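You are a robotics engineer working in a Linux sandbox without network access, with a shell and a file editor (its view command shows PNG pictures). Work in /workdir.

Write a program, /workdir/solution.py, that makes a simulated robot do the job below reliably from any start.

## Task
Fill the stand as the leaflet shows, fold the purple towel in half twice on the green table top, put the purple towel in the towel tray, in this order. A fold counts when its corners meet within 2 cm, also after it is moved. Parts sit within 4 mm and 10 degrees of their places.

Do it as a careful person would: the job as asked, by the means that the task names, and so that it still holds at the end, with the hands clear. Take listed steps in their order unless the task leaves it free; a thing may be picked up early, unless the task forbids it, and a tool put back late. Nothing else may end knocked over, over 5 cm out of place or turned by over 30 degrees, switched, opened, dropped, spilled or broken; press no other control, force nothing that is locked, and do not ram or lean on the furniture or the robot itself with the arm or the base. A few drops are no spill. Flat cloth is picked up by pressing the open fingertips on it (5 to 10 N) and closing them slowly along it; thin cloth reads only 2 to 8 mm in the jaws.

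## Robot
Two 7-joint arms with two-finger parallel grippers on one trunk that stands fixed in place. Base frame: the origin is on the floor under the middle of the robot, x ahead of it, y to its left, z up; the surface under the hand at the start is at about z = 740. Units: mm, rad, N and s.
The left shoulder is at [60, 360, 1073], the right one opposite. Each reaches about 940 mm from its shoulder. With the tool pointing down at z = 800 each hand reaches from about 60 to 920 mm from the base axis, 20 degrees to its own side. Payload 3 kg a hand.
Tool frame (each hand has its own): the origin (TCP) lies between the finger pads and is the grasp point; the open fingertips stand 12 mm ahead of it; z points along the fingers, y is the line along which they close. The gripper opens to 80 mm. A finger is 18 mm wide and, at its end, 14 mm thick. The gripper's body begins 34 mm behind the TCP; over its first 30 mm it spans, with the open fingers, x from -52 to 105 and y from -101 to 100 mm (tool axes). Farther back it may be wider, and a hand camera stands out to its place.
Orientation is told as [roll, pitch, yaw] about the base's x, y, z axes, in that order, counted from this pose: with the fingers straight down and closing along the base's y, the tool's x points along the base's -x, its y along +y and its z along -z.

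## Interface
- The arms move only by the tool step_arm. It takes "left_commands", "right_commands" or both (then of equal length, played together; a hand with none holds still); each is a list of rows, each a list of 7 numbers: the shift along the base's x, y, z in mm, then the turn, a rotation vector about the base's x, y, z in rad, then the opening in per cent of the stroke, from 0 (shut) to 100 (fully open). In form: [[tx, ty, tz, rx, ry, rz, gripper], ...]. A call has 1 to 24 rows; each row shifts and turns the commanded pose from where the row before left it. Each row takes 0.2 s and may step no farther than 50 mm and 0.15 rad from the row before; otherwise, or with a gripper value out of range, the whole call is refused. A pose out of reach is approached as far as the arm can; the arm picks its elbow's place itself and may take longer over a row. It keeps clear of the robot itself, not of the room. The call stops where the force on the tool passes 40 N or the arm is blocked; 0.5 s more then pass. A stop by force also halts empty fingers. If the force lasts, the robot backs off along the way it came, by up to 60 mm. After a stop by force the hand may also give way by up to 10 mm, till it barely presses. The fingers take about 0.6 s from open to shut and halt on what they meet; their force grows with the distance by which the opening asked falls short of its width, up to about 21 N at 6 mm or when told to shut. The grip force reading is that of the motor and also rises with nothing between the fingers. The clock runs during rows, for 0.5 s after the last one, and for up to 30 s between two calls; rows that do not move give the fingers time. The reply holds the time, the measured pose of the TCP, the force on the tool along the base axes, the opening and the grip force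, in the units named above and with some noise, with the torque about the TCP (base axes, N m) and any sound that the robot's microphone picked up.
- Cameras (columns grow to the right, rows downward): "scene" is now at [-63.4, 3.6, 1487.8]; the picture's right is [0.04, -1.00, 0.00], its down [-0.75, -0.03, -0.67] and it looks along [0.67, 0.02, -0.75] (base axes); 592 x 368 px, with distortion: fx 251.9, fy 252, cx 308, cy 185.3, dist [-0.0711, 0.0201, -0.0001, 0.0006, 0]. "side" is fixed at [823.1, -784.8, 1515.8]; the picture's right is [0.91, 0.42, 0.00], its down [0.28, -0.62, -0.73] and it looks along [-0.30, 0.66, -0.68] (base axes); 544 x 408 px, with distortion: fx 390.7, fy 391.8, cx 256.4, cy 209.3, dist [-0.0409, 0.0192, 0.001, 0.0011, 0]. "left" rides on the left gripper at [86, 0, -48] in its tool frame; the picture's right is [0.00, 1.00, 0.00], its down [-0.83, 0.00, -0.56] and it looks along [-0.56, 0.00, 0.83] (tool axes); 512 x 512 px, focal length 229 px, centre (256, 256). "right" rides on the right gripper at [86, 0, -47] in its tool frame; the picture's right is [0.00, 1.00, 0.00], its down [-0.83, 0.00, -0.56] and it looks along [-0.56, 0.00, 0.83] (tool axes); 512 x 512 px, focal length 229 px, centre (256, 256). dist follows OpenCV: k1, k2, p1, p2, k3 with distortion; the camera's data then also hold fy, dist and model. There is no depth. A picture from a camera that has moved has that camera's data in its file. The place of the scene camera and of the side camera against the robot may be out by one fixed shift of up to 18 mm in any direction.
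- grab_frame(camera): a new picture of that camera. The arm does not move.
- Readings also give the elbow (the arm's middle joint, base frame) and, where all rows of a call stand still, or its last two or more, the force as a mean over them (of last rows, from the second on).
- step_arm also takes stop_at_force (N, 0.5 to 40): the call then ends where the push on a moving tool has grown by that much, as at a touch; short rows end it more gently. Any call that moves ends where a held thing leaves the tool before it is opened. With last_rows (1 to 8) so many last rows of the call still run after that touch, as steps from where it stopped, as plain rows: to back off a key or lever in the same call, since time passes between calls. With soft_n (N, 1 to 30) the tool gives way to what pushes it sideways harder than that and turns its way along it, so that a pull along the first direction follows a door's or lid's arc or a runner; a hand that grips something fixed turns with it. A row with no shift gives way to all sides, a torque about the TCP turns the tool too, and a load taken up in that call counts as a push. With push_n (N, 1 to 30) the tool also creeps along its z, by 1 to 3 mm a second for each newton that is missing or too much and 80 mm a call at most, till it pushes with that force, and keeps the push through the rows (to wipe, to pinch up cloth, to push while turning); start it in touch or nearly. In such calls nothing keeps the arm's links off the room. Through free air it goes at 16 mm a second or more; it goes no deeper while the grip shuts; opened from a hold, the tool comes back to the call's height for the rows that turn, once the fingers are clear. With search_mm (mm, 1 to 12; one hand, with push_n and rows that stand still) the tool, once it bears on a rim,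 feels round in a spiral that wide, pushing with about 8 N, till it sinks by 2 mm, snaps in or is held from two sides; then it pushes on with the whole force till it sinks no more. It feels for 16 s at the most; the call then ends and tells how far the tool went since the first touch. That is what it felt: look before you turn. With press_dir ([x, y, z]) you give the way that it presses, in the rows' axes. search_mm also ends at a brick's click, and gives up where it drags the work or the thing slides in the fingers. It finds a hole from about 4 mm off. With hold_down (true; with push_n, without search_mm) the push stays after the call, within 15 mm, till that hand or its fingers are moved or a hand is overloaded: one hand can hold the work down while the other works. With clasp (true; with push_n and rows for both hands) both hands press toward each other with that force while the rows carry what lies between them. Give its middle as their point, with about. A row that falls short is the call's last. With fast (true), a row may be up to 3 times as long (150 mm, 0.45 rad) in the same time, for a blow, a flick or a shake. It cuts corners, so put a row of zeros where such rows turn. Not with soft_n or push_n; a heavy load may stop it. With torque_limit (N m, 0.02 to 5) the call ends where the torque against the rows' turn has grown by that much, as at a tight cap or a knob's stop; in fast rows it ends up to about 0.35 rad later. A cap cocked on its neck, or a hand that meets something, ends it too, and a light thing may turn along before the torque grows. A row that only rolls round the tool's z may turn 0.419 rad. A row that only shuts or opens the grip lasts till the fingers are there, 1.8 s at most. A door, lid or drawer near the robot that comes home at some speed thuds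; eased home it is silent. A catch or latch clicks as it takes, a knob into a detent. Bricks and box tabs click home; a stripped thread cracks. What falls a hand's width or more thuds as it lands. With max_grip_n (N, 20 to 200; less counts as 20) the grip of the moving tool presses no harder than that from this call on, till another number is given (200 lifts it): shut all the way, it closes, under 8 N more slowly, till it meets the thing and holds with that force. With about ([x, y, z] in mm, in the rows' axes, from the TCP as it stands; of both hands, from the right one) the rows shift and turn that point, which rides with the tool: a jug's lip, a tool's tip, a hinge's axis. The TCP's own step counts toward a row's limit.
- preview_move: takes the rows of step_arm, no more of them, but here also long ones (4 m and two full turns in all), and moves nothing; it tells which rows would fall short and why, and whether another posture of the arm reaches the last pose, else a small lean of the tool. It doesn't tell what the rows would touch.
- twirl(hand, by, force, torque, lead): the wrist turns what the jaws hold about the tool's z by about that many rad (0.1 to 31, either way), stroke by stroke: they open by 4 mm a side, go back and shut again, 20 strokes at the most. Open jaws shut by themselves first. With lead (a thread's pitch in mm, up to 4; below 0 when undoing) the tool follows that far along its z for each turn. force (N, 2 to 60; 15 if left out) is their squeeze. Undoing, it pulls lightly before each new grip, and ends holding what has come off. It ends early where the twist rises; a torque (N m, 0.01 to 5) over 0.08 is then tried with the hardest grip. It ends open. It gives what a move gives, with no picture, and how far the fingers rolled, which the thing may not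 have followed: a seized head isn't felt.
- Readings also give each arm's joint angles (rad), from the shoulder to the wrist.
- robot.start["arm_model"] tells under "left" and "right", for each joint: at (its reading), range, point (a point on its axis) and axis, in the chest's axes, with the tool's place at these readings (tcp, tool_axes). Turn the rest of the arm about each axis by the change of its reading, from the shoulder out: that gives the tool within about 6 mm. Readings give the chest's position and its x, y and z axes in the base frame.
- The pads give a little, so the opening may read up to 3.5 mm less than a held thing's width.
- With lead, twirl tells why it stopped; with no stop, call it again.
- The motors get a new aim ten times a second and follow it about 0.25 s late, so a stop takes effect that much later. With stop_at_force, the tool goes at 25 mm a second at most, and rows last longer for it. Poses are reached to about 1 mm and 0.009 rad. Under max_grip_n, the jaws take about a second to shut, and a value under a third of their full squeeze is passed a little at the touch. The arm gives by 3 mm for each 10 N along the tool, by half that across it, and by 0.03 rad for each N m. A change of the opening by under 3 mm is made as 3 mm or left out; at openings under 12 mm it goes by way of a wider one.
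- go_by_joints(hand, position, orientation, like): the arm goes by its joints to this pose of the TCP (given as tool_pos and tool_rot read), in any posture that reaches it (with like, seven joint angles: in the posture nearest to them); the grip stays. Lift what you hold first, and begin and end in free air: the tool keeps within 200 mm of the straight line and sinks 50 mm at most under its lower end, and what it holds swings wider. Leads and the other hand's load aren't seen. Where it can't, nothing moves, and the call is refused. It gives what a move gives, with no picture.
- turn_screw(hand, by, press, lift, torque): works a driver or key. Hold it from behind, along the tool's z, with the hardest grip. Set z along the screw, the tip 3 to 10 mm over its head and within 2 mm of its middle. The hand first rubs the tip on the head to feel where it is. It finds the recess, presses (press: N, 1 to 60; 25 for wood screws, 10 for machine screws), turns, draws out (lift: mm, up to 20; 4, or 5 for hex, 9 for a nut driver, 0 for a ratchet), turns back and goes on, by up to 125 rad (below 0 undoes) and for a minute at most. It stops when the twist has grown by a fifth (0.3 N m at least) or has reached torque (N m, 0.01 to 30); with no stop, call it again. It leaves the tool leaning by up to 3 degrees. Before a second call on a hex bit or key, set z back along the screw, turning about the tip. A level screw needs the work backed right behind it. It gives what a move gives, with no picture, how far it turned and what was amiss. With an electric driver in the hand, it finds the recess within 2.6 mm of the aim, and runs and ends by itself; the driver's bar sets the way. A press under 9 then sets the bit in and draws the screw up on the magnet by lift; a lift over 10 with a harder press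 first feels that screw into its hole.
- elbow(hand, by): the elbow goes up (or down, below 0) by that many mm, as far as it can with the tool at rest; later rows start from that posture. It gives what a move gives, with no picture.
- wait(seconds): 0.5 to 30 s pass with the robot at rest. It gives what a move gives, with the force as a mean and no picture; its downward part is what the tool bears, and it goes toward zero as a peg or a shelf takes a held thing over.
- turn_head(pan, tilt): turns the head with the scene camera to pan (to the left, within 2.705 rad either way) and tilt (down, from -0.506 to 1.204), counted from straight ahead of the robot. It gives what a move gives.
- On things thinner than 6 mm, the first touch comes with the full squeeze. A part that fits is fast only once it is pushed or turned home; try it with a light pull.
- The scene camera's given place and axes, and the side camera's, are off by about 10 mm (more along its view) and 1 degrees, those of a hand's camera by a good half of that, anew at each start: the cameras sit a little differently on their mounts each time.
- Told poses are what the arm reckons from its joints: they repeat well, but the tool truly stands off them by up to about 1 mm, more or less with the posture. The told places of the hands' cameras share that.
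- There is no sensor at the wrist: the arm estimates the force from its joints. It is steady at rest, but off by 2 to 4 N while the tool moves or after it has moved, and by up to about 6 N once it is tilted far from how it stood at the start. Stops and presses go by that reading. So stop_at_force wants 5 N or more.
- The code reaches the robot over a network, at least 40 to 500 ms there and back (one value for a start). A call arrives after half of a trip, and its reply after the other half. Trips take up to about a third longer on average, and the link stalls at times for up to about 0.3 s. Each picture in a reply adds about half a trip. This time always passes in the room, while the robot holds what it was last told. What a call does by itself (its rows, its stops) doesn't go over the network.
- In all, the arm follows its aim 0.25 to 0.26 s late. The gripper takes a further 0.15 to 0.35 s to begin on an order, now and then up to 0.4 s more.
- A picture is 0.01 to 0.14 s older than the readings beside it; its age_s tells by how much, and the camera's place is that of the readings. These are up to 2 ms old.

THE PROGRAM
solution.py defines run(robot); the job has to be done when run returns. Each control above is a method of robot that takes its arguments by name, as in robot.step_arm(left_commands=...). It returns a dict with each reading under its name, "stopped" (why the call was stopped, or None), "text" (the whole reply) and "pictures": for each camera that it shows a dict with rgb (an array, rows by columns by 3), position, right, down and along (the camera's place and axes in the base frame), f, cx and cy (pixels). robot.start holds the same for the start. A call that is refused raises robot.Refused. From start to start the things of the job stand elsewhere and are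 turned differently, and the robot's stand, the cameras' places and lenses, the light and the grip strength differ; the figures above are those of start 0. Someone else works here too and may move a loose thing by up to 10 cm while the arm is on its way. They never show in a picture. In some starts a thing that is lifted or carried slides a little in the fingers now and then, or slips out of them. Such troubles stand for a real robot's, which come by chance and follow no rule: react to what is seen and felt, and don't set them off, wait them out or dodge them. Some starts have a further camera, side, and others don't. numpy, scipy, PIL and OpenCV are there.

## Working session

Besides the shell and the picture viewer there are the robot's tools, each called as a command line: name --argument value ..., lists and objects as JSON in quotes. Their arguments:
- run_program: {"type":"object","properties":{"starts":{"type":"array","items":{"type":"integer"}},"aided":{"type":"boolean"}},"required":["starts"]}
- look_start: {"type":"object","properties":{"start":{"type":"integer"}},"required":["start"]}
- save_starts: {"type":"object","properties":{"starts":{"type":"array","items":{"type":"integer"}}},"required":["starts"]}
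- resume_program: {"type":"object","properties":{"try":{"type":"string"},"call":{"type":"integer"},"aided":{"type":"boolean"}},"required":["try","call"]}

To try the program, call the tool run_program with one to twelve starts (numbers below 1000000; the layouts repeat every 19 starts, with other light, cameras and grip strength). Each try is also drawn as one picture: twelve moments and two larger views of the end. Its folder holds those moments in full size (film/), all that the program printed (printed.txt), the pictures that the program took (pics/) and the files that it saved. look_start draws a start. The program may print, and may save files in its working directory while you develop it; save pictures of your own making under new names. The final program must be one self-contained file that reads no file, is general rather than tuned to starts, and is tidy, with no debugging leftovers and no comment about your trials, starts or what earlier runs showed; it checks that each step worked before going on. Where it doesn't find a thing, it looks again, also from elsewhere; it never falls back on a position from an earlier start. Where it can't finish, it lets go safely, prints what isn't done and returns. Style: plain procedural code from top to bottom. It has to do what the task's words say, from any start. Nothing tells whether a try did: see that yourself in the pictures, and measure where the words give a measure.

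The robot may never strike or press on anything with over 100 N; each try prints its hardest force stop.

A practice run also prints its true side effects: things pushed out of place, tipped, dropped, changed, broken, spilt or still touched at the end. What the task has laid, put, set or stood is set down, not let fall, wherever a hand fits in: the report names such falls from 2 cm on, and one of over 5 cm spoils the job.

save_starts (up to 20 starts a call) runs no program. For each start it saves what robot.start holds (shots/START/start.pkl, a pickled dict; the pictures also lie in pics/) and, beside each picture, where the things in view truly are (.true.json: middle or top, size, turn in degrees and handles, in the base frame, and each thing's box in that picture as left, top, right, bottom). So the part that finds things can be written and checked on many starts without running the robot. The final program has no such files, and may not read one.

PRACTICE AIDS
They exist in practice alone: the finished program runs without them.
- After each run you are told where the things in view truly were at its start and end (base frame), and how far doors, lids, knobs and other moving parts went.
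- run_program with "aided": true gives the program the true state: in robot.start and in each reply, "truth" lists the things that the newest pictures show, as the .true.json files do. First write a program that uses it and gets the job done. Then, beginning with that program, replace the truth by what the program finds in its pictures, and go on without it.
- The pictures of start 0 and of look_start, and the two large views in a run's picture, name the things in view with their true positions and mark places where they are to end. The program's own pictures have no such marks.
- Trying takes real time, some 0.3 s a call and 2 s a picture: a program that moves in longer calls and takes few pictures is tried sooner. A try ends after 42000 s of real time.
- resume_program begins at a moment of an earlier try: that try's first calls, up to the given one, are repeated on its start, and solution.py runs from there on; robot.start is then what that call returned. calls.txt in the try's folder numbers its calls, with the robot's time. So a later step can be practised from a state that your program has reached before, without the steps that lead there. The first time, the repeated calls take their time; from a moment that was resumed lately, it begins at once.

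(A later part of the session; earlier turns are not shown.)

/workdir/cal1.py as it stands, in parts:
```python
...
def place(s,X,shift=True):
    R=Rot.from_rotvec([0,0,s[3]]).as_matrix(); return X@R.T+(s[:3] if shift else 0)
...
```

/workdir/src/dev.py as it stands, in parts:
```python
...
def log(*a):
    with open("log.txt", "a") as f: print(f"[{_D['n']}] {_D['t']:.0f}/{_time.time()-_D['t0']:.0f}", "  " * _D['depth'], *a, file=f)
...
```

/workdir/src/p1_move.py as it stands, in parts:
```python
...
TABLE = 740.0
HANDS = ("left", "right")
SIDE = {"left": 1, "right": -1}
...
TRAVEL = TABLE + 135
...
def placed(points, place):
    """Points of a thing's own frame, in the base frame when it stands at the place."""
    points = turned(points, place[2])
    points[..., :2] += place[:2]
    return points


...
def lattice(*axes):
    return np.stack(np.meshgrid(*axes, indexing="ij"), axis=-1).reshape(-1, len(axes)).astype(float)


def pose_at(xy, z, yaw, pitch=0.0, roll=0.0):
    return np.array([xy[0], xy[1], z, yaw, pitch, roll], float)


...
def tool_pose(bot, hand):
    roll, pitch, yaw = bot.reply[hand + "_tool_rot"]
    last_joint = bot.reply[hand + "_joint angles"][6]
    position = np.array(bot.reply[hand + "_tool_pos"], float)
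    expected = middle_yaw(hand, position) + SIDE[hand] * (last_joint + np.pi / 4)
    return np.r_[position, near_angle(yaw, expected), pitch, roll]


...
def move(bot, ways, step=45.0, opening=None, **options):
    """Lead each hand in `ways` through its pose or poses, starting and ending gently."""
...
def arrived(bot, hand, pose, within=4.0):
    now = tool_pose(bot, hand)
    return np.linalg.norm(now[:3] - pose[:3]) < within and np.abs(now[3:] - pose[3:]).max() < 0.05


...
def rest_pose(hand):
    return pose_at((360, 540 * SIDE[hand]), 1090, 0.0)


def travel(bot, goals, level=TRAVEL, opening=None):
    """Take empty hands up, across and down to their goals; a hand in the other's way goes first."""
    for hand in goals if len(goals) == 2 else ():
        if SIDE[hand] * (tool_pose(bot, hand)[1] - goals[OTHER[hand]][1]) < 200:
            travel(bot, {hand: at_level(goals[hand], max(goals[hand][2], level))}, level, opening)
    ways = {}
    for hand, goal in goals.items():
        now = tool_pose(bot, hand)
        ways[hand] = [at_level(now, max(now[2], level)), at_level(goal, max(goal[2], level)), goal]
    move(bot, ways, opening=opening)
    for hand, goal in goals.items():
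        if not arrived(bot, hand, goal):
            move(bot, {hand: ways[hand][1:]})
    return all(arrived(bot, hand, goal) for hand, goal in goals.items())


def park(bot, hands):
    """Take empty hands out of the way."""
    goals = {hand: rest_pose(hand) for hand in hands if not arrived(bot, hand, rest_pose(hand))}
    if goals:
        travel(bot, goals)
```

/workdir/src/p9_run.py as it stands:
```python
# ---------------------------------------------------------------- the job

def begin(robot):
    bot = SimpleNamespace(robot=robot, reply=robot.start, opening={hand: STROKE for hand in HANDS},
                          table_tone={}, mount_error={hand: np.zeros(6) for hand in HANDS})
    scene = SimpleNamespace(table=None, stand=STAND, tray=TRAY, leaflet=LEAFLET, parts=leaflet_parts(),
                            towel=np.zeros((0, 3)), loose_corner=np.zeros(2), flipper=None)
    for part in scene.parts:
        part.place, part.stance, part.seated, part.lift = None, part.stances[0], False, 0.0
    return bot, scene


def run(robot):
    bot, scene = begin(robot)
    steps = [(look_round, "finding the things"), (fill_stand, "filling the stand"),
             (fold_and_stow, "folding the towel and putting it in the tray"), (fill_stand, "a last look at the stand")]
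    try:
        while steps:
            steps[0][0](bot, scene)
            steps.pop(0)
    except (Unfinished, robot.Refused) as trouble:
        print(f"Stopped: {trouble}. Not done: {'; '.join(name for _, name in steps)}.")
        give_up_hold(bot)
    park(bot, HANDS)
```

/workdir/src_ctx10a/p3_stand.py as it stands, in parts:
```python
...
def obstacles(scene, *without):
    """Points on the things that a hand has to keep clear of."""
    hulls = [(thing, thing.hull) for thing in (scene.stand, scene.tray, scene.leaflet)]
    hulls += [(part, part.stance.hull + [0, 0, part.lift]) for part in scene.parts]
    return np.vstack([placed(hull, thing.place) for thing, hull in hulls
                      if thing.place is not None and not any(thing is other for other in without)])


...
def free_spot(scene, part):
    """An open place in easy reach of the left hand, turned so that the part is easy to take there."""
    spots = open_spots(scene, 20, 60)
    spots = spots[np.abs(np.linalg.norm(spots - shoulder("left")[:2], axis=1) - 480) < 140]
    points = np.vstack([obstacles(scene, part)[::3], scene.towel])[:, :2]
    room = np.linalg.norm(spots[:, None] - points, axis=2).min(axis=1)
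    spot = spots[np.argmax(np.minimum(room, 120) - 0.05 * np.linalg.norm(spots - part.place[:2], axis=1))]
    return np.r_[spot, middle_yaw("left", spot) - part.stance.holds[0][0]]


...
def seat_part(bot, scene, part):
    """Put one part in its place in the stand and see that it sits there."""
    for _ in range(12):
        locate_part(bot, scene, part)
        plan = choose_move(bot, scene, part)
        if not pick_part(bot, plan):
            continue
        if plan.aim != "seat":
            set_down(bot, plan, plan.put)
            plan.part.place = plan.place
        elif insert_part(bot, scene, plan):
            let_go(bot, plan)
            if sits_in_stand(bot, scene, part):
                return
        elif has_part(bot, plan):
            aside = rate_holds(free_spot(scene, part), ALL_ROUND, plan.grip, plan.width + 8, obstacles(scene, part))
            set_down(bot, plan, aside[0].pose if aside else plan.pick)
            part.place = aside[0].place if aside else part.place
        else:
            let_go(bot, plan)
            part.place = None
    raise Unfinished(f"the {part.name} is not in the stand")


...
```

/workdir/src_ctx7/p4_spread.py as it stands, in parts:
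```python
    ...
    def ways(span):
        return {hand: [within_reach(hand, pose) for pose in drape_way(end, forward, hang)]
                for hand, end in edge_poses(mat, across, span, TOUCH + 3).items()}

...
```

View /workdir/v/a.png

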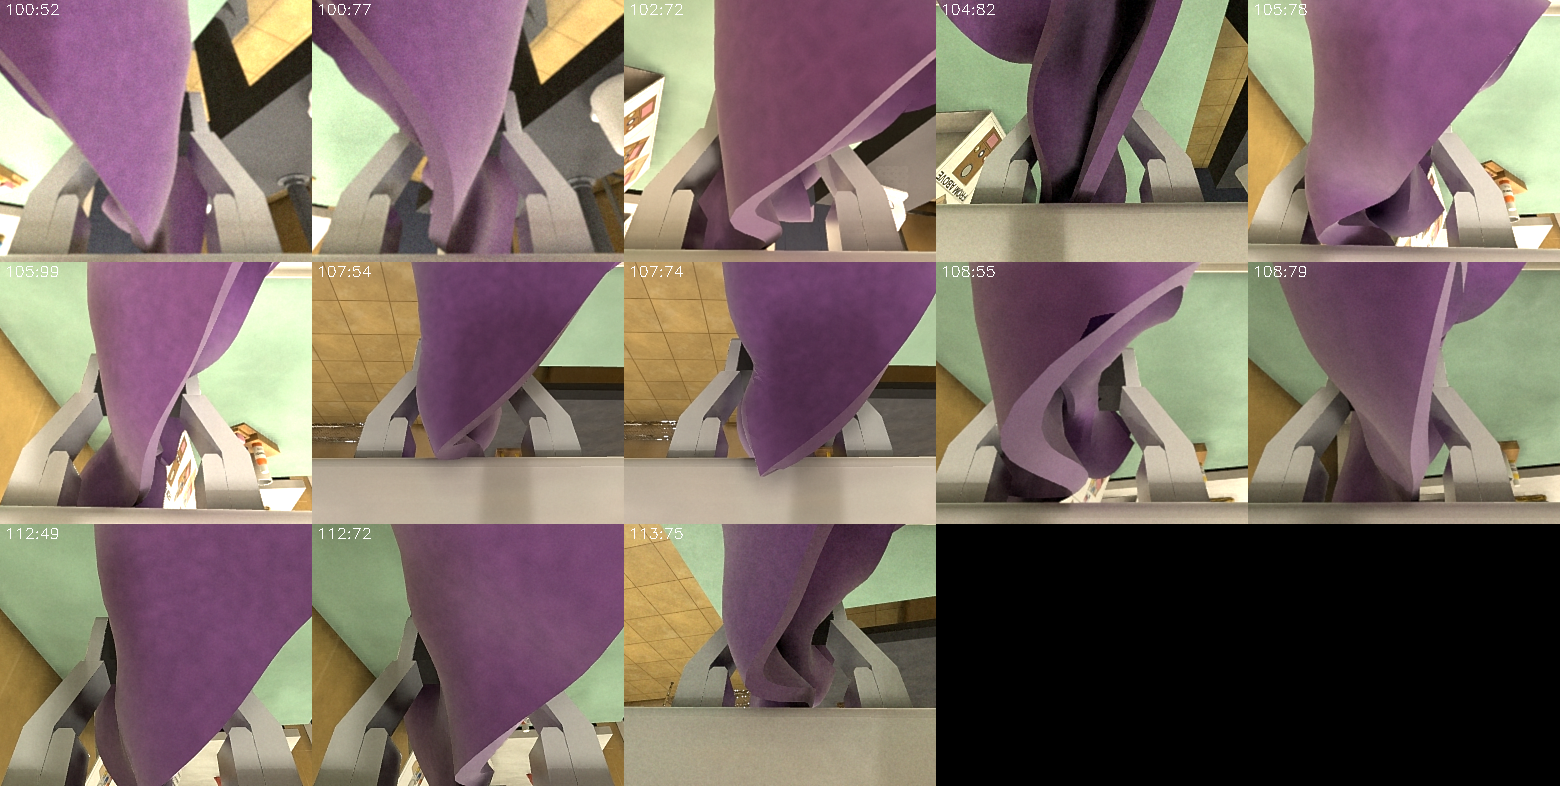

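```bash
cd /workdir && for i in 100 105 107 108 112; do awk '/DONE ONCE/{on=1} on' runs/047_start$i/log.txt | grep -m3 "push_n\|stop_at_force" | sed -e 's/  */ /g' | cut -c1-150; done; echo; for r in 041 042 043 044 045; do echo $r; awk '/^_STATE/{on=1} on' runs/${r}_start50/solution.py | sed -n '14,60p' | grep -v "^ *$" | head -4 | cut -c1-260; tail -2 runs/${r}_start50/rep.txt | cut -c1-200; done
```

```text
[241] 466/2003 . 7 {'stop_at_force': 7, 'max_grip_n': 200} r [704.6, -337.3, 772.1] [0.72 0.28 0. ] F[0.0, 1.1, 4.0] g41.9 STOP stopped in row 5 (righ
[242] 468/2017 . 5 {'push_n': 8} r [704.0, -338.0, 770.3] [ 0.72 0.27 -0. ] F[0.6, 2.4, 5.5] g41.9 
[243] 472/2055 . 11 {'push_n': 8} r [704.0, -338.4, 770.1] [ 0.72 0.27 -0.01] F[-0.4, 1.5, 8.9] g4.6 
[350] 665/2765 . 7 {'stop_at_force': 7, 'max_grip_n': 200} r [370.1, -320.7, 772.0] [-0.52 0.28 0.01] F[-2.5, -0.1, 3.3] g42.0 STOP stopped in row 5 (
[351] 666/2784 . 5 {'push_n': 8} r [369.7, -320.4, 770.5] [-0.52 0.27 0.01] F[-1.0, -2.2, 7.9] g42.0 
[352] 676/2886 . 11 {'push_n': 8} r [369.7, -320.0, 770.5] [-0.51 0.27 0. ] F[-2.3, 0.1, 8.9] g6.1 
[304] 651/3310 . 8 {'stop_at_force': 7, 'max_grip_n': 200} r [671.6, -481.1, 772.4] [ 2.91 0.28 -0. ] F[-0.5, 0.2, 2.6] g41.9 STOP stopped in row 6 (r
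[305] 653/3330 . 5 {'push_n': 8} r [672.1, -481.0, 770.8] [ 2.91 0.28 -0. ] F[-1.6, 1.3, 6.6] g41.7 
[306] 661/3436 . 11 {'push_n': 8} r [673.7, -480.8, 770.5] [2.91 0.28 0. ] F[0.1, 1.8, 8.4] g7.6 
[255] 490/2342 . 7 {'stop_at_force': 7, 'max_grip_n': 200} r [363.0, -436.7, 771.7] [-1.01 0.28 0. ] F[1.0, -0.1, 3.8] g41.7 STOP stopped in row 5 (ri
[256] 492/2359 . 5 {'push_n': 8} r [362.8, -436.5, 770.4] [-1.01 0.27 0. ] F[0.5, -0.8, 7.4] g41.7 
[257] 497/2430 . 11 {'push_n': 8} r [363.0, -436.3, 770.6] [-1.01 0.27 0. ] F[0.7, 0.3, 8.9] g0.0 
[231] 457/2118 . 7 {'stop_at_force': 7, 'max_grip_n': 200} r [439.7, -378.8, 771.7] [-0.41 0.28 -0.01] F[-2.1, 0.1, 3.9] g41.5 STOP stopped in row 5 (
[232] 459/2133 . 5 {'push_n': 8} r [439.8, -379.0, 770.2] [-0.41 0.28 -0. ] F[-1.0, -0.1, 8.4] g41.5 
[233] 463/2188 . 11 {'push_n': 8} r [440.0, -379.5, 770.2] [-0.4 0.28 -0. ] F[-1.6, -0.9, 8.3] g9.0 

041
_V = {
 37: dict(mode='hem', off=15, gap=64),
 38: dict(mode='side', off=30, gap=64),
 39: dict(mode='hem', off=15, gap=44),
laid  al -36 +12 +16 +7 | ac -14 +5 +4 +5 | z +90 +81 +44 +36 | max 55 g12.0
end   al -10 +4 +7 -2 | ac -1 -1 +4 -2 | z +25 +21 +15 +7 | max 17 g67.8
042
_V = {
 37: dict(mode='hem', off=15, gap=64),
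 38: dict(mode='side', off=30, gap=64),
 39: dict(mode='hem', off=15, gap=44),
laid  al -4 +4 +5 -5 | ac -4 +1 +7 -4 | z +73 +71 +34 +20 | max 15 g11.2
end   al -1 +4 +6 -8 | ac -4 -2 +7 -1 | z +26 +20 +13 +7 | max 17 g67.6
043
_V = {
 37: dict(mode='hem', off=15, gap=64),
 38: dict(mode='side', off=30, gap=64),
 39: dict(mode='hem', off=15, gap=44),
laid  al -7 +8 +6 -7 | ac +2 -6 +7 -3 | z +86 +80 +44 +34 | max 17 g10.3
end   al +4 +14 +9 -27 | ac +0 -2 +3 -2 | z +31 +28 +7 +12 | max 41 g68.4
044
_V = {
 37: dict(mode='hem', off=15, gap=64),
 38: dict(mode='side', off=30, gap=64),
 39: dict(mode='hem', off=15, gap=44),
laid  al -3 +7 +2 -5 | ac -5 -1 +4 +3 | z +48 +35 +14 +7 | max 13 g12.2
end   al -8 +5 +5 -1 | ac +0 -2 +1 +1 | z +27 +23 +17 +9 | max 13 g67.6
045
_V = {
 37: dict(mode='hem', off=15, gap=64),
 38: dict(mode='side', off=30, gap=64),
 39: dict(mode='hem', off=15, gap=44),
laid  al +61 +75 -72 -65 | ac -123 -127 +129 +121 | z +70 +42 +14 +3 | max 295 g7.2
end   al +78 +89 -87 -80 | ac -124 -124 +128 +121 | z +15 +11 +14 +3 | max 307 g68.4
```

```bash
cd /workdir && cp -r src src_ctx11a && grep -n "note_place\|TRAY" runs/047_start100/log.txt | tail -6 | cut -c1-160; grep -m1 "err tray" runs/047_start100/log.txt; grep -m1 "= find " runs/047_start100/log.txt
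python3 - <<'E'
import re
def sub(f,a,b):
    s=open(f).read(); assert s.count(a)==1,(f,a,s.count(a)); open(f,'w').write(s.replace(a,b))
# wrist
sub('src/p1_move.py','''def travel(bot, goals, level=TRAVEL, opening=None):''','''def unwind_wrist(bot, hand):
    """If the wrist has turned over, draw the empty hand back into free air and bring it into its first posture."""
    if bot.reply[hand + "_joint angles"][5] < -0.3 or abs(bot.reply[hand + "_joint angles"][4]) > 2.5:
        now = tool_pose(bot, hand)
        move(bot, {hand: np.r_[min(now[0], 400), now[1], max(now[2], TABLE + 190), now[3:]]})
        bot.reply = bot.robot.go_by_joints(hand=hand, position=rest_pose(hand)[:3].tolist(), orientation=[0.0] * 3,
                                           like=list(bot.robot.start[hand + "_joint angles"]))


def travel(bot, goals, level=TRAVEL, opening=None):''')
sub('src/p1_move.py','''        if not arrived(bot, hand, goal):
            move(bot, {hand: ways[hand][1:]})''','''        if not arrived(bot, hand, goal):
            unwind_wrist(bot, hand)
            move(bot, {hand: ways[hand][1:]})''')
# wall
sub('src/p3_stand.py','''    """Points on the things that a hand has to keep clear of."""''','''    """Points on the things that a hand has to keep clear of, and on the wall behind the table."""
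    wall = lattice([scene.table[1, 0]], np.arange(-700, 701, 40), TABLE + np.arange(20, 341, 40))''')
sub('src/p3_stand.py','''    return np.vstack([placed(hull, thing.place) for thing, hull in hulls
                      if thing.place is not None and not any(thing is other for other in without)])''','''    return np.vstack([wall] + [placed(hull, thing.place) for thing, hull in hulls
                               if thing.place is not None and not any(thing is other for other in without)])''')
# free spot
sub('src/p3_stand.py','''    """An open place in easy reach of the left hand, turned so that the part is easy to take there."""''','''    """An open place in easy reach of the left hand, turned so that the part is easy to take there.

    Places where a part was set down before come last.
    """''')
sub('src/p3_stand.py','''    spot = spots[np.argmax(np.minimum(room, 120) - 0.05 * np.linalg.norm(spots - part.place[:2], axis=1))]
''','''    uses = np.sum(np.linalg.norm(spots[:, None] - scene.used_spots, axis=2) < 70, axis=1)
    spot = spots[np.argmax(np.minimum(room, 150) - 50 * uses - 0.05 * np.linalg.norm(spots - part.place[:2], axis=1))]
''')
sub('src/p3_stand.py','''            plan.part.place = plan.place
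''','''            plan.part.place, scene.used_spots = plan.place, np.vstack([scene.used_spots, plan.place[:2]])
''')
sub('src/p3_stand.py','''    for _ in range(12):
        locate_part''','''    for _ in range(20):
        locate_part''')
sub('src/p9_run.py','''towel=np.zeros((0, 3)), loose_corner''','''used_spots=np.zeros((0, 2)), towel=np.zeros((0, 3)), loose_corner''')
E
cat > src/exp.py <<'E'

def dev_run(robot):
    bot, scene = begin(robot)
    hand = 'left' if _START % 2 == 0 else 'right'; s = SIDE[hand]
    park(bot, HANDS)
    x, y, z, yaw = {0: (592.9, 277.1, 917.2, -1.5), 1: (560, 200, 900, -1.57), 2: (500, 250, 900, -1.57)}[_START // 2 % 3]
    bot.reply = robot.go_by_joints(hand=hand, position=[x - 100, s * y, z], orientation=[s * .5, .28, s * yaw], like=[1.058, 0.689, -0.965, 1.831, -2.8, -0.4, 1.676])
    log(bot.reply[hand + '_joint angles'], bot.reply['text'][-200:])
    move(bot, {hand: np.array([x, s * y, z, s * yaw, .28, s * .5])})
    log(bot.reply[hand + '_joint angles'])
    ok = travel(bot, {hand: pose_at((540, 250 * s), 1110, 0.0, 0.3)})
    log(ok, bot.reply[hand + '_joint angles'])
E
./build.sh src/dev.py src/exp.py
```

```text
342:[109] 161/442      = note_place None 0.0s
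531:[205] 381/1665     TRAY ([668.0, -394.0, 752.0], -63.0)
547:[215] 405/1817    = note_place None 0.0s
578:[234] 448/1962     TRAY ([668.0, -394.0, 752.0], -63.0)
787:[337] 699/3420     TRAY ([668.0, -394.0, 752.0], -63.0)
834:[365] 768/3772     TRAY ([668.0, -394.0, 752.0], -63.0)
[25] 34/106       err tray [-0.29 -0.74] 0.5 z [740.0, 765.0] tilt 0
[6] 5/19    = find ([ 679.21 -402.82   -1.1 ] 0.93) 2.4s
1846 solution.py
```

run_program --starts '[20,39,58,77]' --aided true

```text
start 20: the program ran to its end; ended at 22 s after 7 calls; force stops 0; side effects: none; picture: runs/048_start20/film.png
truly, at the start (base frame, mm): guest stand middle [527.0, 441.0, 751.0], turned -114.0 degrees; guest beaker middle [437.0, 192.0, 778.0], turned 94.0 degrees; small shampoo bottle middle [330.0, 216.0, 778.0], turned 102.0 degrees; small bath foam bottle middle [260.0, 142.0, 778.0], turned -73.0 degrees; small lotion bottle middle [553.0, 171.0, 778.0], turned 123.0 degrees; guest soap middle [258.0, 316.0, 751.0], turned -96.0 degrees; purple towel middle [488.0, -20.0, 760.0], its own corners [[371.0, -45.0, 743.0], [452.0, -91.0, 747.0], [630.0, -122.0, 743.0], [400.0, -33.0, 804.0]], 27% lying open; green table top top [565.0, 0.0, 740.0], turned -90.0 degrees; towel tray top [429.0, -271.0, 744.0], turned -113.0 degrees; guest stand leaflet middle [805.0, 355.0, 873.0], turned -85.0 degrees; towel tray middle [429.0, -271.0, 752.0], turned -113.0 degrees
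truly, at the end (base frame, mm): guest stand middle [527.0, 441.0, 751.0], turned -114.0 degrees; guest beaker middle [437.0, 192.0, 778.0], turned 94.0 degrees; small shampoo bottle middle [330.0, 216.0, 778.0], turned 102.0 degrees; small bath foam bottle middle [260.0, 142.0, 778.0], turned -73.0 degrees; small lotion bottle middle [553.0, 171.0, 778.0], turned 123.0 degrees; guest soap middle [258.0, 316.0, 751.0], turned -96.0 degrees; purple towel middle [488.0, -20.0, 760.0], its own corners [[371.0, -45.0, 743.0], [452.0, -91.0, 747.0], [630.0, -122.0, 743.0], [400.0, -33.0, 804.0]], 27% lying open; green table top top [565.0, 0.0, 740.0], turned -90.0 degrees; towel tray top [429.0, -271.0, 744.0], turned -113.0 degrees; guest stand leaflet middle [805.0, 355.0, 873.0], turned -85.0 degrees; towel tray middle [429.0, -271.0, 752.0], turned -113.0 degrees

start 39: the program ran to its end; ended at 21 s after 7 calls; force stops 0; side effects: none; picture: runs/048_start39/film.png
truly, at the start (base frame, mm): guest stand middle [527.0, 441.0, 751.0], turned -114.0 degrees; guest beaker middle [437.0, 192.0, 778.0], turned 94.0 degrees; small shampoo bottle middle [330.0, 216.0, 778.0], turned 102.0 degrees; small bath foam bottle middle [260.0, 142.0, 778.0], turned -73.0 degrees; small lotion bottle middle [553.0, 171.0, 778.0], turned 123.0 degrees; guest soap middle [258.0, 316.0, 751.0], turned -96.0 degrees; purple towel middle [488.0, -20.0, 760.0], its own corners [[371.0, -45.0, 743.0], [452.0, -91.0, 747.0], [630.0, -122.0, 743.0], [400.0, -33.0, 804.0]], 27% lying open; green table top top [565.0, 0.0, 740.0], turned -90.0 degrees; towel tray top [429.0, -271.0, 744.0], turned -113.0 degrees; guest stand leaflet middle [805.0, 355.0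, 873.0], turned -85.0 degrees; towel tray middle [429.0, -271.0, 752.0], turned -113.0 degrees
truly, at the end (base frame, mm): guest stand middle [527.0, 441.0, 751.0], turned -114.0 degrees; guest beaker middle [437.0, 192.0, 778.0], turned 94.0 degrees; small shampoo bottle middle [330.0, 216.0, 778.0], turned 102.0 degrees; small bath foam bottle middle [260.0, 142.0, 778.0], turned -73.0 degrees; small lotion bottle middle [553.0, 171.0, 778.0], turned 123.0 degrees; guest soap middle [258.0, 316.0, 751.0], turned -96.0 degrees; purple towel middle [488.0, -20.0, 760.0], its own corners [[371.0, -45.0, 743.0], [452.0, -91.0, 747.0], [630.0, -122.0, 743.0], [400.0, -33.0, 804.0]], 27% lying open; green table top top [565.0, 0.0, 740.0], turned -90.0 degrees; towel tray top [429.0, -271.0, 744.0], turned -113.0 degrees; towel tray middle [429.0, -271.0, 752.0], turned -113.0 degrees

start 58: the program ran to its end; ended at 21 s after 7 calls; force stops 0; side effects: none; picture: runs/048_start58/film.png
truly, at the start (base frame, mm): guest stand middle [527.0, 441.0, 751.0], turned -114.0 degrees; guest beaker middle [437.0, 192.0, 778.0], turned 94.0 degrees; small shampoo bottle middle [330.0, 216.0, 778.0], turned 102.0 degrees; small bath foam bottle middle [260.0, 142.0, 778.0], turned -73.0 degrees; small lotion bottle middle [553.0, 171.0, 778.0], turned 123.0 degrees; guest soap middle [258.0, 316.0, 751.0], turned -96.0 degrees; purple towel middle [488.0, -20.0, 760.0], its own corners [[371.0, -45.0, 743.0], [452.0, -91.0, 747.0], [630.0, -122.0, 743.0], [400.0, -33.0, 804.0]], 27% lying open; green table top top [565.0, 0.0, 740.0], turned -90.0 degrees; towel tray top [429.0, -271.0, 744.0], turned -113.0 degrees; guest stand leaflet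 middle [805.0, 355.0, 873.0], turned -85.0 degrees; towel tray middle [429.0, -271.0, 752.0], turned -113.0 degrees
truly, at the end (base frame, mm): guest stand middle [527.0, 441.0, 751.0], turned -114.0 degrees; guest beaker middle [437.0, 192.0, 778.0], turned 94.0 degrees; small shampoo bottle middle [330.0, 216.0, 778.0], turned 102.0 degrees; small bath foam bottle middle [260.0, 142.0, 778.0], turned -73.0 degrees; small lotion bottle middle [553.0, 171.0, 778.0], turned 123.0 degrees; guest soap middle [258.0, 316.0, 751.0], turned -96.0 degrees; purple towel middle [488.0, -20.0, 760.0], its own corners [[371.0, -45.0, 743.0], [452.0, -91.0, 747.0], [630.0, -122.0, 743.0], [400.0, -33.0, 804.0]], 27% lying open; green table top top [565.0, 0.0, 740.0], turned -90.0 degrees; towel tray top [429.0, -271.0, 744.0], turned -113.0 degrees; guest stand leaflet middle [805.0, 355.0, 873.0], turned -85.0 degrees; towel tray middle [429.0, -271.0, 752.0], turned -113.0 degrees

start 77: the program ran to its end; ended at 21 s after 7 calls; force stops 0; side effects: none; picture: runs/048_start77/film.png
truly, at the start (base frame, mm): guest stand middle [527.0, 441.0, 751.0], turned -114.0 degrees; guest beaker middle [437.0, 192.0, 778.0], turned 94.0 degrees; small shampoo bottle middle [330.0, 216.0, 778.0], turned 102.0 degrees; small bath foam bottle middle [260.0, 142.0, 778.0], turned -73.0 degrees; small lotion bottle middle [553.0, 171.0, 778.0], turned 123.0 degrees; guest soap middle [258.0, 316.0, 751.0], turned -96.0 degrees; purple towel middle [488.0, -20.0, 760.0], its own corners [[371.0, -45.0, 743.0], [452.0, -91.0, 747.0], [630.0, -122.0, 743.0], [400.0, -33.0, 804.0]], 27% lying open; green table top top [565.0, 0.0, 740.0], turned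 -90.0 degrees; towel tray top [429.0, -271.0, 744.0], turned -113.0 degrees; guest stand leaflet middle [805.0, 355.0, 873.0], turned -85.0 degrees; towel tray middle [429.0, -271.0, 752.0], turned -113.0 degrees
truly, at the end (base frame, mm): guest stand middle [527.0, 441.0, 751.0], turned -114.0 degrees; guest beaker middle [437.0, 192.0, 778.0], turned 94.0 degrees; small shampoo bottle middle [330.0, 216.0, 778.0], turned 102.0 degrees; small bath foam bottle middle [260.0, 142.0, 778.0], turned -73.0 degrees; small lotion bottle middle [553.0, 171.0, 778.0], turned 123.0 degrees; guest soap middle [258.0, 316.0, 751.0], turned -96.0 degrees; purple towel middle [488.0, -20.0, 760.0], its own corners [[371.0, -45.0, 743.0], [452.0, -91.0, 747.0], [630.0, -122.0, 743.0], [400.0, -33.0, 804.0]], 27% lying open; green table top top [565.0, 0.0, 740.0], turned -90.0 degrees; towel tray top [429.0, -271.0, 744.0], turned -113.0 degrees; towel tray middle [429.0, -271.0, 752.0], turned -113.0 degrees
```

```bash
cd /workdir && for i in 20 39 58 77; do echo == $i; sed -e 's/  */ /g' runs/048_start$i/log.txt | cut -c1-260; done
```

```text
== 20
[1] 3/6 . 13 l [360.3, 539.5, 1089.2] [ 0. 0. -0.] F[1.7, -1.2, 1.2] g80.0 r [359.3, -539.5, 1089.4] [0. 0. 0.] F[-2.1, -0.3, -0.1] g80.0 
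[2] 8/14 . go_by_joints l [460.1, 200.0, 900.1] [-1.57 0.28 0.5 ] F[0.2, 0.4, 0.0] g80.0 
[2] 8/14 [1.843, 0.979, -1.573, 2.403, -2.002, -0.579, 1.037] 262, 1.192, -0.305]
right_elbow: [-85.0, -376.1, 1365.0]
chest position: [0.1, -0.0, 1072.9]
chest axes: [[1.0, 0.0, -0.0001], [0.0, 1.0, -0.0001], [0.0001, 0.0001, 1.0]]
head pan, tilt: [0.007, 0.96]
[3] 10/18 . 5 l [560.0, 200.8, 899.2] [-1.57 0.28 0.5 ] F[-0.3, -0.9, -0.8] g80.0 
[3] 10/18 [1.468, 0.915, -1.335, 2.035, -2.22, -0.552, 1.213]
[4] 11/21 . 16 l [558.0, 204.3, 914.8] [-1.46 0.28 0.47] F[-1.0, -1.2, 0.5] g80.0 NOTE left hand out of reach, approached as far as the arm can: row 3 (row 3: joint 5, 6 at its end (1 is at the shoulder); short by 14.0 mm and 0.122 rad)
[5] 14/24 . 6 l [399.5, 203.5, 929.9] [-1.46 0.28 0.47] F[1.2, -0.4, -0.6] g80.0 
[6] 19/34 . go_by_joints l [360.5, 540.0, 1090.3] [-0. 0. 0.] F[0.2, -0.9, 1.0] g80.0 
[7] 22/39 . 10 l [539.6, 249.9, 1109.4] [0. 0.3 0. ] F[-2.1, 0.5, 1.6] g80.0 
[7] 22/39 True [-0.264, -0.01, 0.463, 1.937, 0.065, 1.51, 0.188]
[7] 22/39 mount {'left': array([0., 0., 0., 0., 0., 0.]), 'right': array([0., 0., 0., 0., 0., 0.])}
== 39
[1] 4/6 . 14 l [358.9, 540.0, 1089.7] [ 0. 0. -0.] F[0.0, 0.2, 0.2] g80.0 r [359.8, -539.5, 1089.4] [ 0. -0. 0.] F[0.4, -0.7, -0.9] g80.0 
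[2] 8/14 . go_by_joints r [459.7, -199.7, 899.7] [ 1.57 0.28 -0.5 ] F[0.7, -2.5, -1.8] g80.0 
[2] 8/14 [1.845, 0.97, -1.571, 2.407, -2.002, -0.571, 1.033] 407, -2.002, -0.571, 1.033]
right_elbow: [68.9, -87.2, 1252.1]
chest position: [0.1, 0.3, 1073.0]
chest axes: [[1.0, 0.0, 0.0], [0.0, 1.0, -0.0001], [0.0, 0.0001, 1.0]]
head pan, tilt: [-0.005, 0.967]
[3] 9/17 . 5 r [560.0, -200.9, 900.4] [ 1.57 0.28 -0.5 ] F[0.2, -1.5, -1.2] g80.0 
[3] 9/17 [1.466, 0.925, -1.342, 2.032, -2.21, -0.567, 1.208]
[4] 11/20 . 16 r [557.4, -204.3, 916.6] [ 1.46 0.27 -0.47] F[-0.2, -0.8, -0.9] g80.0 NOTE right hand out of reach, approached as far as the arm can: row 3 (row 3: joint 5, 6 at its end (1 is at the shoulder); short by 14.0 mm and 0.122 rad)
[5] 13/23 . 6 r [399.1, -204.4, 930.2] [ 1.46 0.27 -0.47] F[-0.2, -0.9, -2.3] g80.0 
[6] 18/32 . go_by_joints r [360.5, -539.9, 1090.0] [0. 0. 0.] F[-0.2, 0.4, -1.2] g80.0 
[7] 21/38 . 10 r [539.9, -250.2, 1110.1] [-0. 0.3 -0. ] F[-0.6, -1.1, 1.2] g80.0 
[7] 21/38 True [-0.361, -0.012, 0.559, 1.937, 0.063, 1.51, 0.187]
[7] 21/38 mount {'left': array([0., 0., 0., 0., 0., 0.]), 'right': array([0., 0., 0., 0., 0., 0.])}
== 58
[1] 4/7 . 14 l [360.2, 539.4, 1090.4] [ 0. -0. -0.] F[-0.7, 0.8, 0.2] g80.0 r [359.6, -539.5, 1089.7] [ 0. -0. 0.] F[1.1, 0.6, 0.1] g80.0 
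[2] 8/16 . go_by_joints l [400.0, 250.6, 899.9] [-1.57 0.28 0.5 ] F[-0.2, -0.8, 1.3] g80.0 
[2] 8/16 [2.025, 0.976, -1.756, 2.726, -1.806, -0.55, 0.714] 2, -0.234, 1.185, -0.332]
right_elbow: [-82.1, -367.2, 1366.9]
chest position: [0.1, 0.0, 1073.0]
chest axes: [[1.0, 0.0, 0.0], [0.0, 1.0, -0.0001], [0.0, 0.0001, 1.0]]
head pan, tilt: [-0.017, 0.958]
[3] 10/19 . 5 l [499.9, 249.5, 899.7] [-1.57 0.28 0.5 ] F[-1.6, 0.3, -0.2] g80.0 
[3] 10/19 [1.637, 0.806, -1.508, 2.377, -2.019, -0.454, 0.866]
[4] 12/22 . 16 l [505.6, 249.9, 927.6] [-1.36 0.28 0.43] F[-0.1, 1.0, -2.1] g80.0 NOTE left hand out of reach, approached as far as the arm can: row 3 (row 3: joint 5, 6 at its end (1 is at the shoulder); short by 3.0 mm and 0.017 rad)
[5] 13/24 . 5 l [399.9, 250.2, 929.6] [-1.36 0.28 0.44] F[-1.4, -0.3, -2.2] g80.0 
[6] 18/34 . go_by_joints l [360.3, 539.8, 1089.7] [0. 0. 0.] F[-1.2, 1.6, 0.2] g80.0 
[7] 21/39 . 10 l [540.0, 250.1, 1110.7] [0. 0.3 0. ] F[0.1, 0.4, 1.4] g80.0 
[7] 21/39 True [-0.038, -0.012, 0.237, 1.937, 0.061, 1.508, 0.187]
[7] 21/39 mount {'left': array([0., 0., 0., 0., 0., 0.]), 'right': array([0., 0., 0., 0., 0., 0.])}
== 77
[1] 3/5 . 13 l [360.4, 540.2, 1090.7] [ 0. -0. 0.] F[-0.1, -0.9, 0.6] g80.1 r [359.9, -540.2, 1090.0] [0. 0. 0.] F[-1.4, 0.6, 0.0] g80.1 
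[2] 8/13 . go_by_joints r [399.9, -249.8, 900.2] [ 1.57 0.28 -0.5 ] F[-0.5, 2.3, 0.8] g80.1 
[2] 8/13 [2.026, 0.972, -1.759, 2.731, -1.796, -0.548, 0.698] 31, -1.796, -0.548, 0.698]
right_elbow: [21.9, -98.1, 1264.0]
chest position: [-0.1, 0.2, 1073.2]
chest axes: [[1.0, 0.0, 0.0001], [0.0, 1.0, 0.0], [-0.0001, 0.0, 1.0]]
head pan, tilt: [-0.014, 0.958]
[3] 10/16 . 5 r [499.6, -250.1, 899.5] [ 1.57 0.28 -0.5 ] F[-1.1, 0.3, 0.5] g80.1 
[3] 10/16 [1.642, 0.819, -1.515, 2.384, -1.998, -0.457, 0.846]
[4] 11/19 . 16 r [504.6, -249.8, 926.1] [ 1.37 0.28 -0.44] F[-1.4, -1.9, 1.5] g80.1 NOTE right hand out of reach, approached as far as the arm can: row 3 (row 3: joint 5, 6 at its end (1 is at the shoulder); short by 4.0 mm and 0.035 rad)
[5] 13/21 . 5 r [400.8, -250.9, 930.6] [ 1.37 0.28 -0.44] F[0.0, 0.1, 0.0] g80.1 
[6] 18/30 . go_by_joints r [359.7, -539.5, 1089.7] [-0. 0. -0.] F[-0.3, 0.8, 0.4] g80.1 
[7] 20/34 . 10 r [540.6, -250.2, 1110.9] [0. 0.3 0. ] F[-1.5, 1.4, -3.0] g80.1 
[7] 20/34 True [0.072, -0.007, 0.127, 1.93, 0.061, 1.515, 0.187]
[7] 20/34 mount {'left': array([0., 0., 0., 0., 0., 0.]), 'right': array([0., 0., 0., 0., 0., 0.])}
```

```bash
cd /workdir && ls && wc -l src/*.py && cat build.sh && cat src/p1_move.py
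```

```text
build.sh
cal1.py
col.py
cr.py
cs.pkl
cs.py
ct.py
cv_.py
dv.py
ev.py
f1.py
f1w.py
fake.py
fe.py
full.py
fv.sh
hg.py
lg.sh
lib0.py
m1.py
mkstate.py
mont.py
off.py
pics
pv.py
runs
seq.py
shots
sl.sh
solution.py
src
src_ctx10a
src_ctx11a
src_ctx7
src_ctx9a
src_old
start0
t1.py
t10.py
t11.py
t12.py
t13.py
t14.py
t15.py
t16.py
t17.py
t18.py
t19.py
t2.py
t20.py
t21.py
t3.py
t4.py
t5.py
t6.py
t7.py
t8.py
t9.py
tv.py
tw.py
v
  100 src/dev.py
   12 src/exp.py
  230 src/p1_move.py
  363 src/p2_see.py
  477 src/p3_stand.py
  434 src/p4_spread.py
  206 src/p5_fold.py
   24 src/p9_run.py
   14 src/state.py
 1860 total
#!/bin/sh
cd /workdir; cat src/p[0-9]*.py "$@" > solution.py; python3 -c "import ast;ast.parse(open('solution.py').read())" && python3 -c "import solution" && wc -l solution.py
"""Fill the guest stand, fold the purple towel twice and lay it in the towel tray.

Lengths are in mm and angles in rad, in the robot's base frame. A tool pose is
[x, y, z, yaw, pitch, roll]; the place of a thing on the table is [x, y, yaw].
"""
from itertools import permutations, product
from types import SimpleNamespace

import cv2
import numpy as np
from scipy.ndimage import binary_dilation, binary_fill_holes, gaussian_filter1d, map_coordinates, minimum_filter1d
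from scipy.optimize import least_squares
from scipy.spatial.transform import Rotation

TABLE = 740.0
HANDS = ("left", "right")
SIDE = {"left": 1, "right": -1}
OTHER = {"left": "right", "right": "left"}
TOOL_DOWN = np.diag([-1.0, 1.0, -1.0])
CAMERA_IN_TOOL = np.array([86.0, 0.0, -48.0])
STROKE = 80.0
TRAVEL = TABLE + 135


class Unfinished(Exception):
    """A step could not be done."""


# ---------------------------------------------------------------- geometry

def unit(vector):
    return vector / max(np.linalg.norm(vector), 1e-9)


def heading(angle):
    return np.array([np.cos(angle), np.sin(angle)])


def bearing(vector):
    return float(np.arctan2(vector[1], vector[0]))


def near_angle(angle, reference, period=2 * np.pi):
    """The angle, shifted by whole periods to lie nearest to the reference."""
    return reference + (angle - reference + period / 2) % period - period / 2


def turned(points, yaw):
    """Points (2-D or 3-D) turned about the vertical."""
    points = np.array(points, float)
    cos, sin = np.cos(yaw), np.sin(yaw)
    points[..., :2] = points[..., :2] @ np.array([[cos, sin], [-sin, cos]])
    return points


def placed(points, place):
    """Points of a thing's own frame, in the base frame when it stands at the place."""
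    points = turned(points, place[2])
    points[..., :2] += place[:2]
    return points


def at_height(points, z):
    points = np.asarray(points, float)
    return np.concatenate([points, np.full(points.shape[:-1] + (1,), z)], axis=-1)


def lattice(*axes):
    return np.stack(np.meshgrid(*axes, indexing="ij"), axis=-1).reshape(-1, len(axes)).astype(float)


def pose_at(xy, z, yaw, pitch=0.0, roll=0.0):
    return np.array([xy[0], xy[1], z, yaw, pitch, roll], float)


def raised(pose, by):
    return pose + np.array([0, 0, by, 0, 0, 0])


def shifted(pose, by):
    return pose + np.r_[by, 0, 0, 0, 0]


def at_level(pose, z):
    return raised(pose, z - pose[2])


def tool_axes(pose):
    return Rotation.from_euler("xyz", pose[[5, 4, 3]]).as_matrix() @ TOOL_DOWN


# ---------------------------------------------------------------- the arms

def shoulder(hand):
    return np.array([60.0, 360.0 * SIDE[hand], 1073.0])


def middle_yaw(hand, xy):
    """The tool's yaw with the last joint in the middle of its range."""
    return bearing(xy[:2] - shoulder(hand)[:2]) - SIDE[hand] * np.pi / 4


def wrist_yaw(hand, xy, yaw):
    return near_angle(yaw, middle_yaw(hand, xy))


def reach_margin(hand, pose):
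    """How far the wrist is from being stretched out or folded up; below 0 is out of reach."""
    along = tool_axes(pose)[:, 2]
    back = shoulder(hand) - (pose[:3] - 207 * along)
    distance = np.hypot(back @ along, np.linalg.norm(back - (back @ along) * along) - 88)
    return min(712 - distance, distance - 215)


def tool_pose(bot, hand):
    roll, pitch, yaw = bot.reply[hand + "_tool_rot"]
    last_joint = bot.reply[hand + "_joint angles"][6]
    position = np.array(bot.reply[hand + "_tool_pos"], float)
    expected = middle_yaw(hand, position) + SIDE[hand] * (last_joint + np.pi / 4)
    return np.r_[position, near_angle(yaw, expected), pitch, roll]


def finger_gap(bot, hand):
    return bot.reply[hand + "_finger_gap"]


def rows_along(start, poses, openings):
    """The rows of step_arm that lead from the start through the poses."""
    rows = []
    for pose, opening in zip(poses, openings):
        turn = Rotation.from_matrix(tool_axes(pose) @ tool_axes(start).T).as_rotvec()
        rows.append([float(v) for v in (*(pose[:3] - start[:3]), *turn, 100 * opening / STROKE)])
        start = pose
    return rows


def send(bot, rows, **options):
    """Play each hand's rows; tells whether all of them ran."""
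    count = len(next(iter(rows.values())))
    for hand in rows:
        bot.opening[hand] = rows[hand][-1][6] * STROKE / 100
    for first in range(0, count, 24):
        commands = {hand + "_commands": rows[hand][first:first + 24] for hand in rows}
        bot.reply = bot.robot.step_arm(**commands, **options)
        if bot.reply["stopped"] or "out of reach" in bot.reply["text"]:
            return False
    return True


def move(bot, ways, step=45.0, opening=None, **options):
    """Lead each hand in `ways` through its pose or poses, starting and ending gently."""
    ways = {hand: np.vstack([tool_pose(bot, hand), way]) for hand, way in ways.items()}
    legs = np.max([np.maximum(np.linalg.norm(np.diff(way[:, :3], axis=0), axis=1) / step,
                              np.linalg.norm(np.diff(way[:, 3:], axis=0), axis=1) / 0.125)
                   for way in ways.values()], axis=0)
    marks = np.r_[0, np.cumsum(legs + 1e-6)]
    if marks[-1] > 2.1:
        speeds = np.r_[0.35, 0.7, np.ones(int(np.ceil(marks[-1] - 2.1))), 0.7, 0.35]
    else:
        speeds = np.ones(int(np.ceil(marks[-1])))
    times = np.cumsum(speeds) / speeds.sum() * marks[-1]
    rows = {}
    for hand, way in ways.items():
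        poses = np.array([np.interp(times, marks, column) for column in way.T]).T
        gap = bot.opening[hand] if opening is None else opening
        rows[hand] = rows_along(way[0], poses, [gap] * len(poses))
    return send(bot, rows, **options)


def set_fingers(bot, hands, openings, shift=(0.0, 0.0), **options):
    """Give the fingers these openings row by row, while the hands shift by so much in each."""
    rows = [[*map(float, shift), 0.0, 0.0, 0.0, 0.0, 100 * float(opening) / STROKE] for opening in openings]
    return send(bot, {hand: rows for hand in hands}, **options)


def arrived(bot, hand, pose, within=4.0):
    now = tool_pose(bot, hand)
    return np.linalg.norm(now[:3] - pose[:3]) < within and np.abs(now[3:] - pose[3:]).max() < 0.05


def can_follow(bot, ways):
    """Asks the robot whether the hands can go through their poses from where they are."""
    commands = {}
    for hand, way in ways.items():
        way = np.vstack([tool_pose(bot, hand), way])
        poses = [a + (b - a) * share for a, b in zip(way, way[1:]) for share in (0.34, 0.67, 1.0)]
        commands[hand + "_commands"] = rows_along(way[0], poses, [bot.opening[hand]] * len(poses))
    try:
        return "fall short" not in bot.robot.preview_move(**commands)["text"]
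    except bot.robot.Refused:
        return False


def rest_pose(hand):
    return pose_at((360, 540 * SIDE[hand]), 1090, 0.0)


def unwind_wrist(bot, hand):
    """If the wrist has turned over, draw the empty hand back into free air and bring it into its first posture."""
    if bot.reply[hand + "_joint angles"][5] < -0.3 or abs(bot.reply[hand + "_joint angles"][4]) > 2.5:
        now = tool_pose(bot, hand)
        move(bot, {hand: np.r_[min(now[0], 400), now[1], max(now[2], TABLE + 190), now[3:]]})
        bot.reply = bot.robot.go_by_joints(hand=hand, position=rest_pose(hand)[:3].tolist(), orientation=[0.0] * 3,
                                           like=list(bot.robot.start[hand + "_joint angles"]))


def travel(bot, goals, level=TRAVEL, opening=None):
    """Take empty hands up, across and down to their goals; a hand in the other's way goes first."""
    for hand in goals if len(goals) == 2 else ():
        if SIDE[hand] * (tool_pose(bot, hand)[1] - goals[OTHER[hand]][1]) < 200:
            travel(bot, {hand: at_level(goals[hand], max(goals[hand][2], level))}, level, opening)
    ways = {}
    for hand, goal in goals.items():
        now = tool_pose(bot, hand)
        ways[hand] = [at_level(now, max(now[2], level)), at_level(goal, max(goal[2], level)), goal]
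    move(bot, ways, opening=opening)
    for hand, goal in goals.items():
        if not arrived(bot, hand, goal):
            unwind_wrist(bot, hand)
            move(bot, {hand: ways[hand][1:]})
    return all(arrived(bot, hand, goal) for hand, goal in goals.items())


def park(bot, hands):
    """Take empty hands out of the way."""
    goals = {hand: rest_pose(hand) for hand in hands if not arrived(bot, hand, rest_pose(hand))}
    if goals:
        travel(bot, goals)
```

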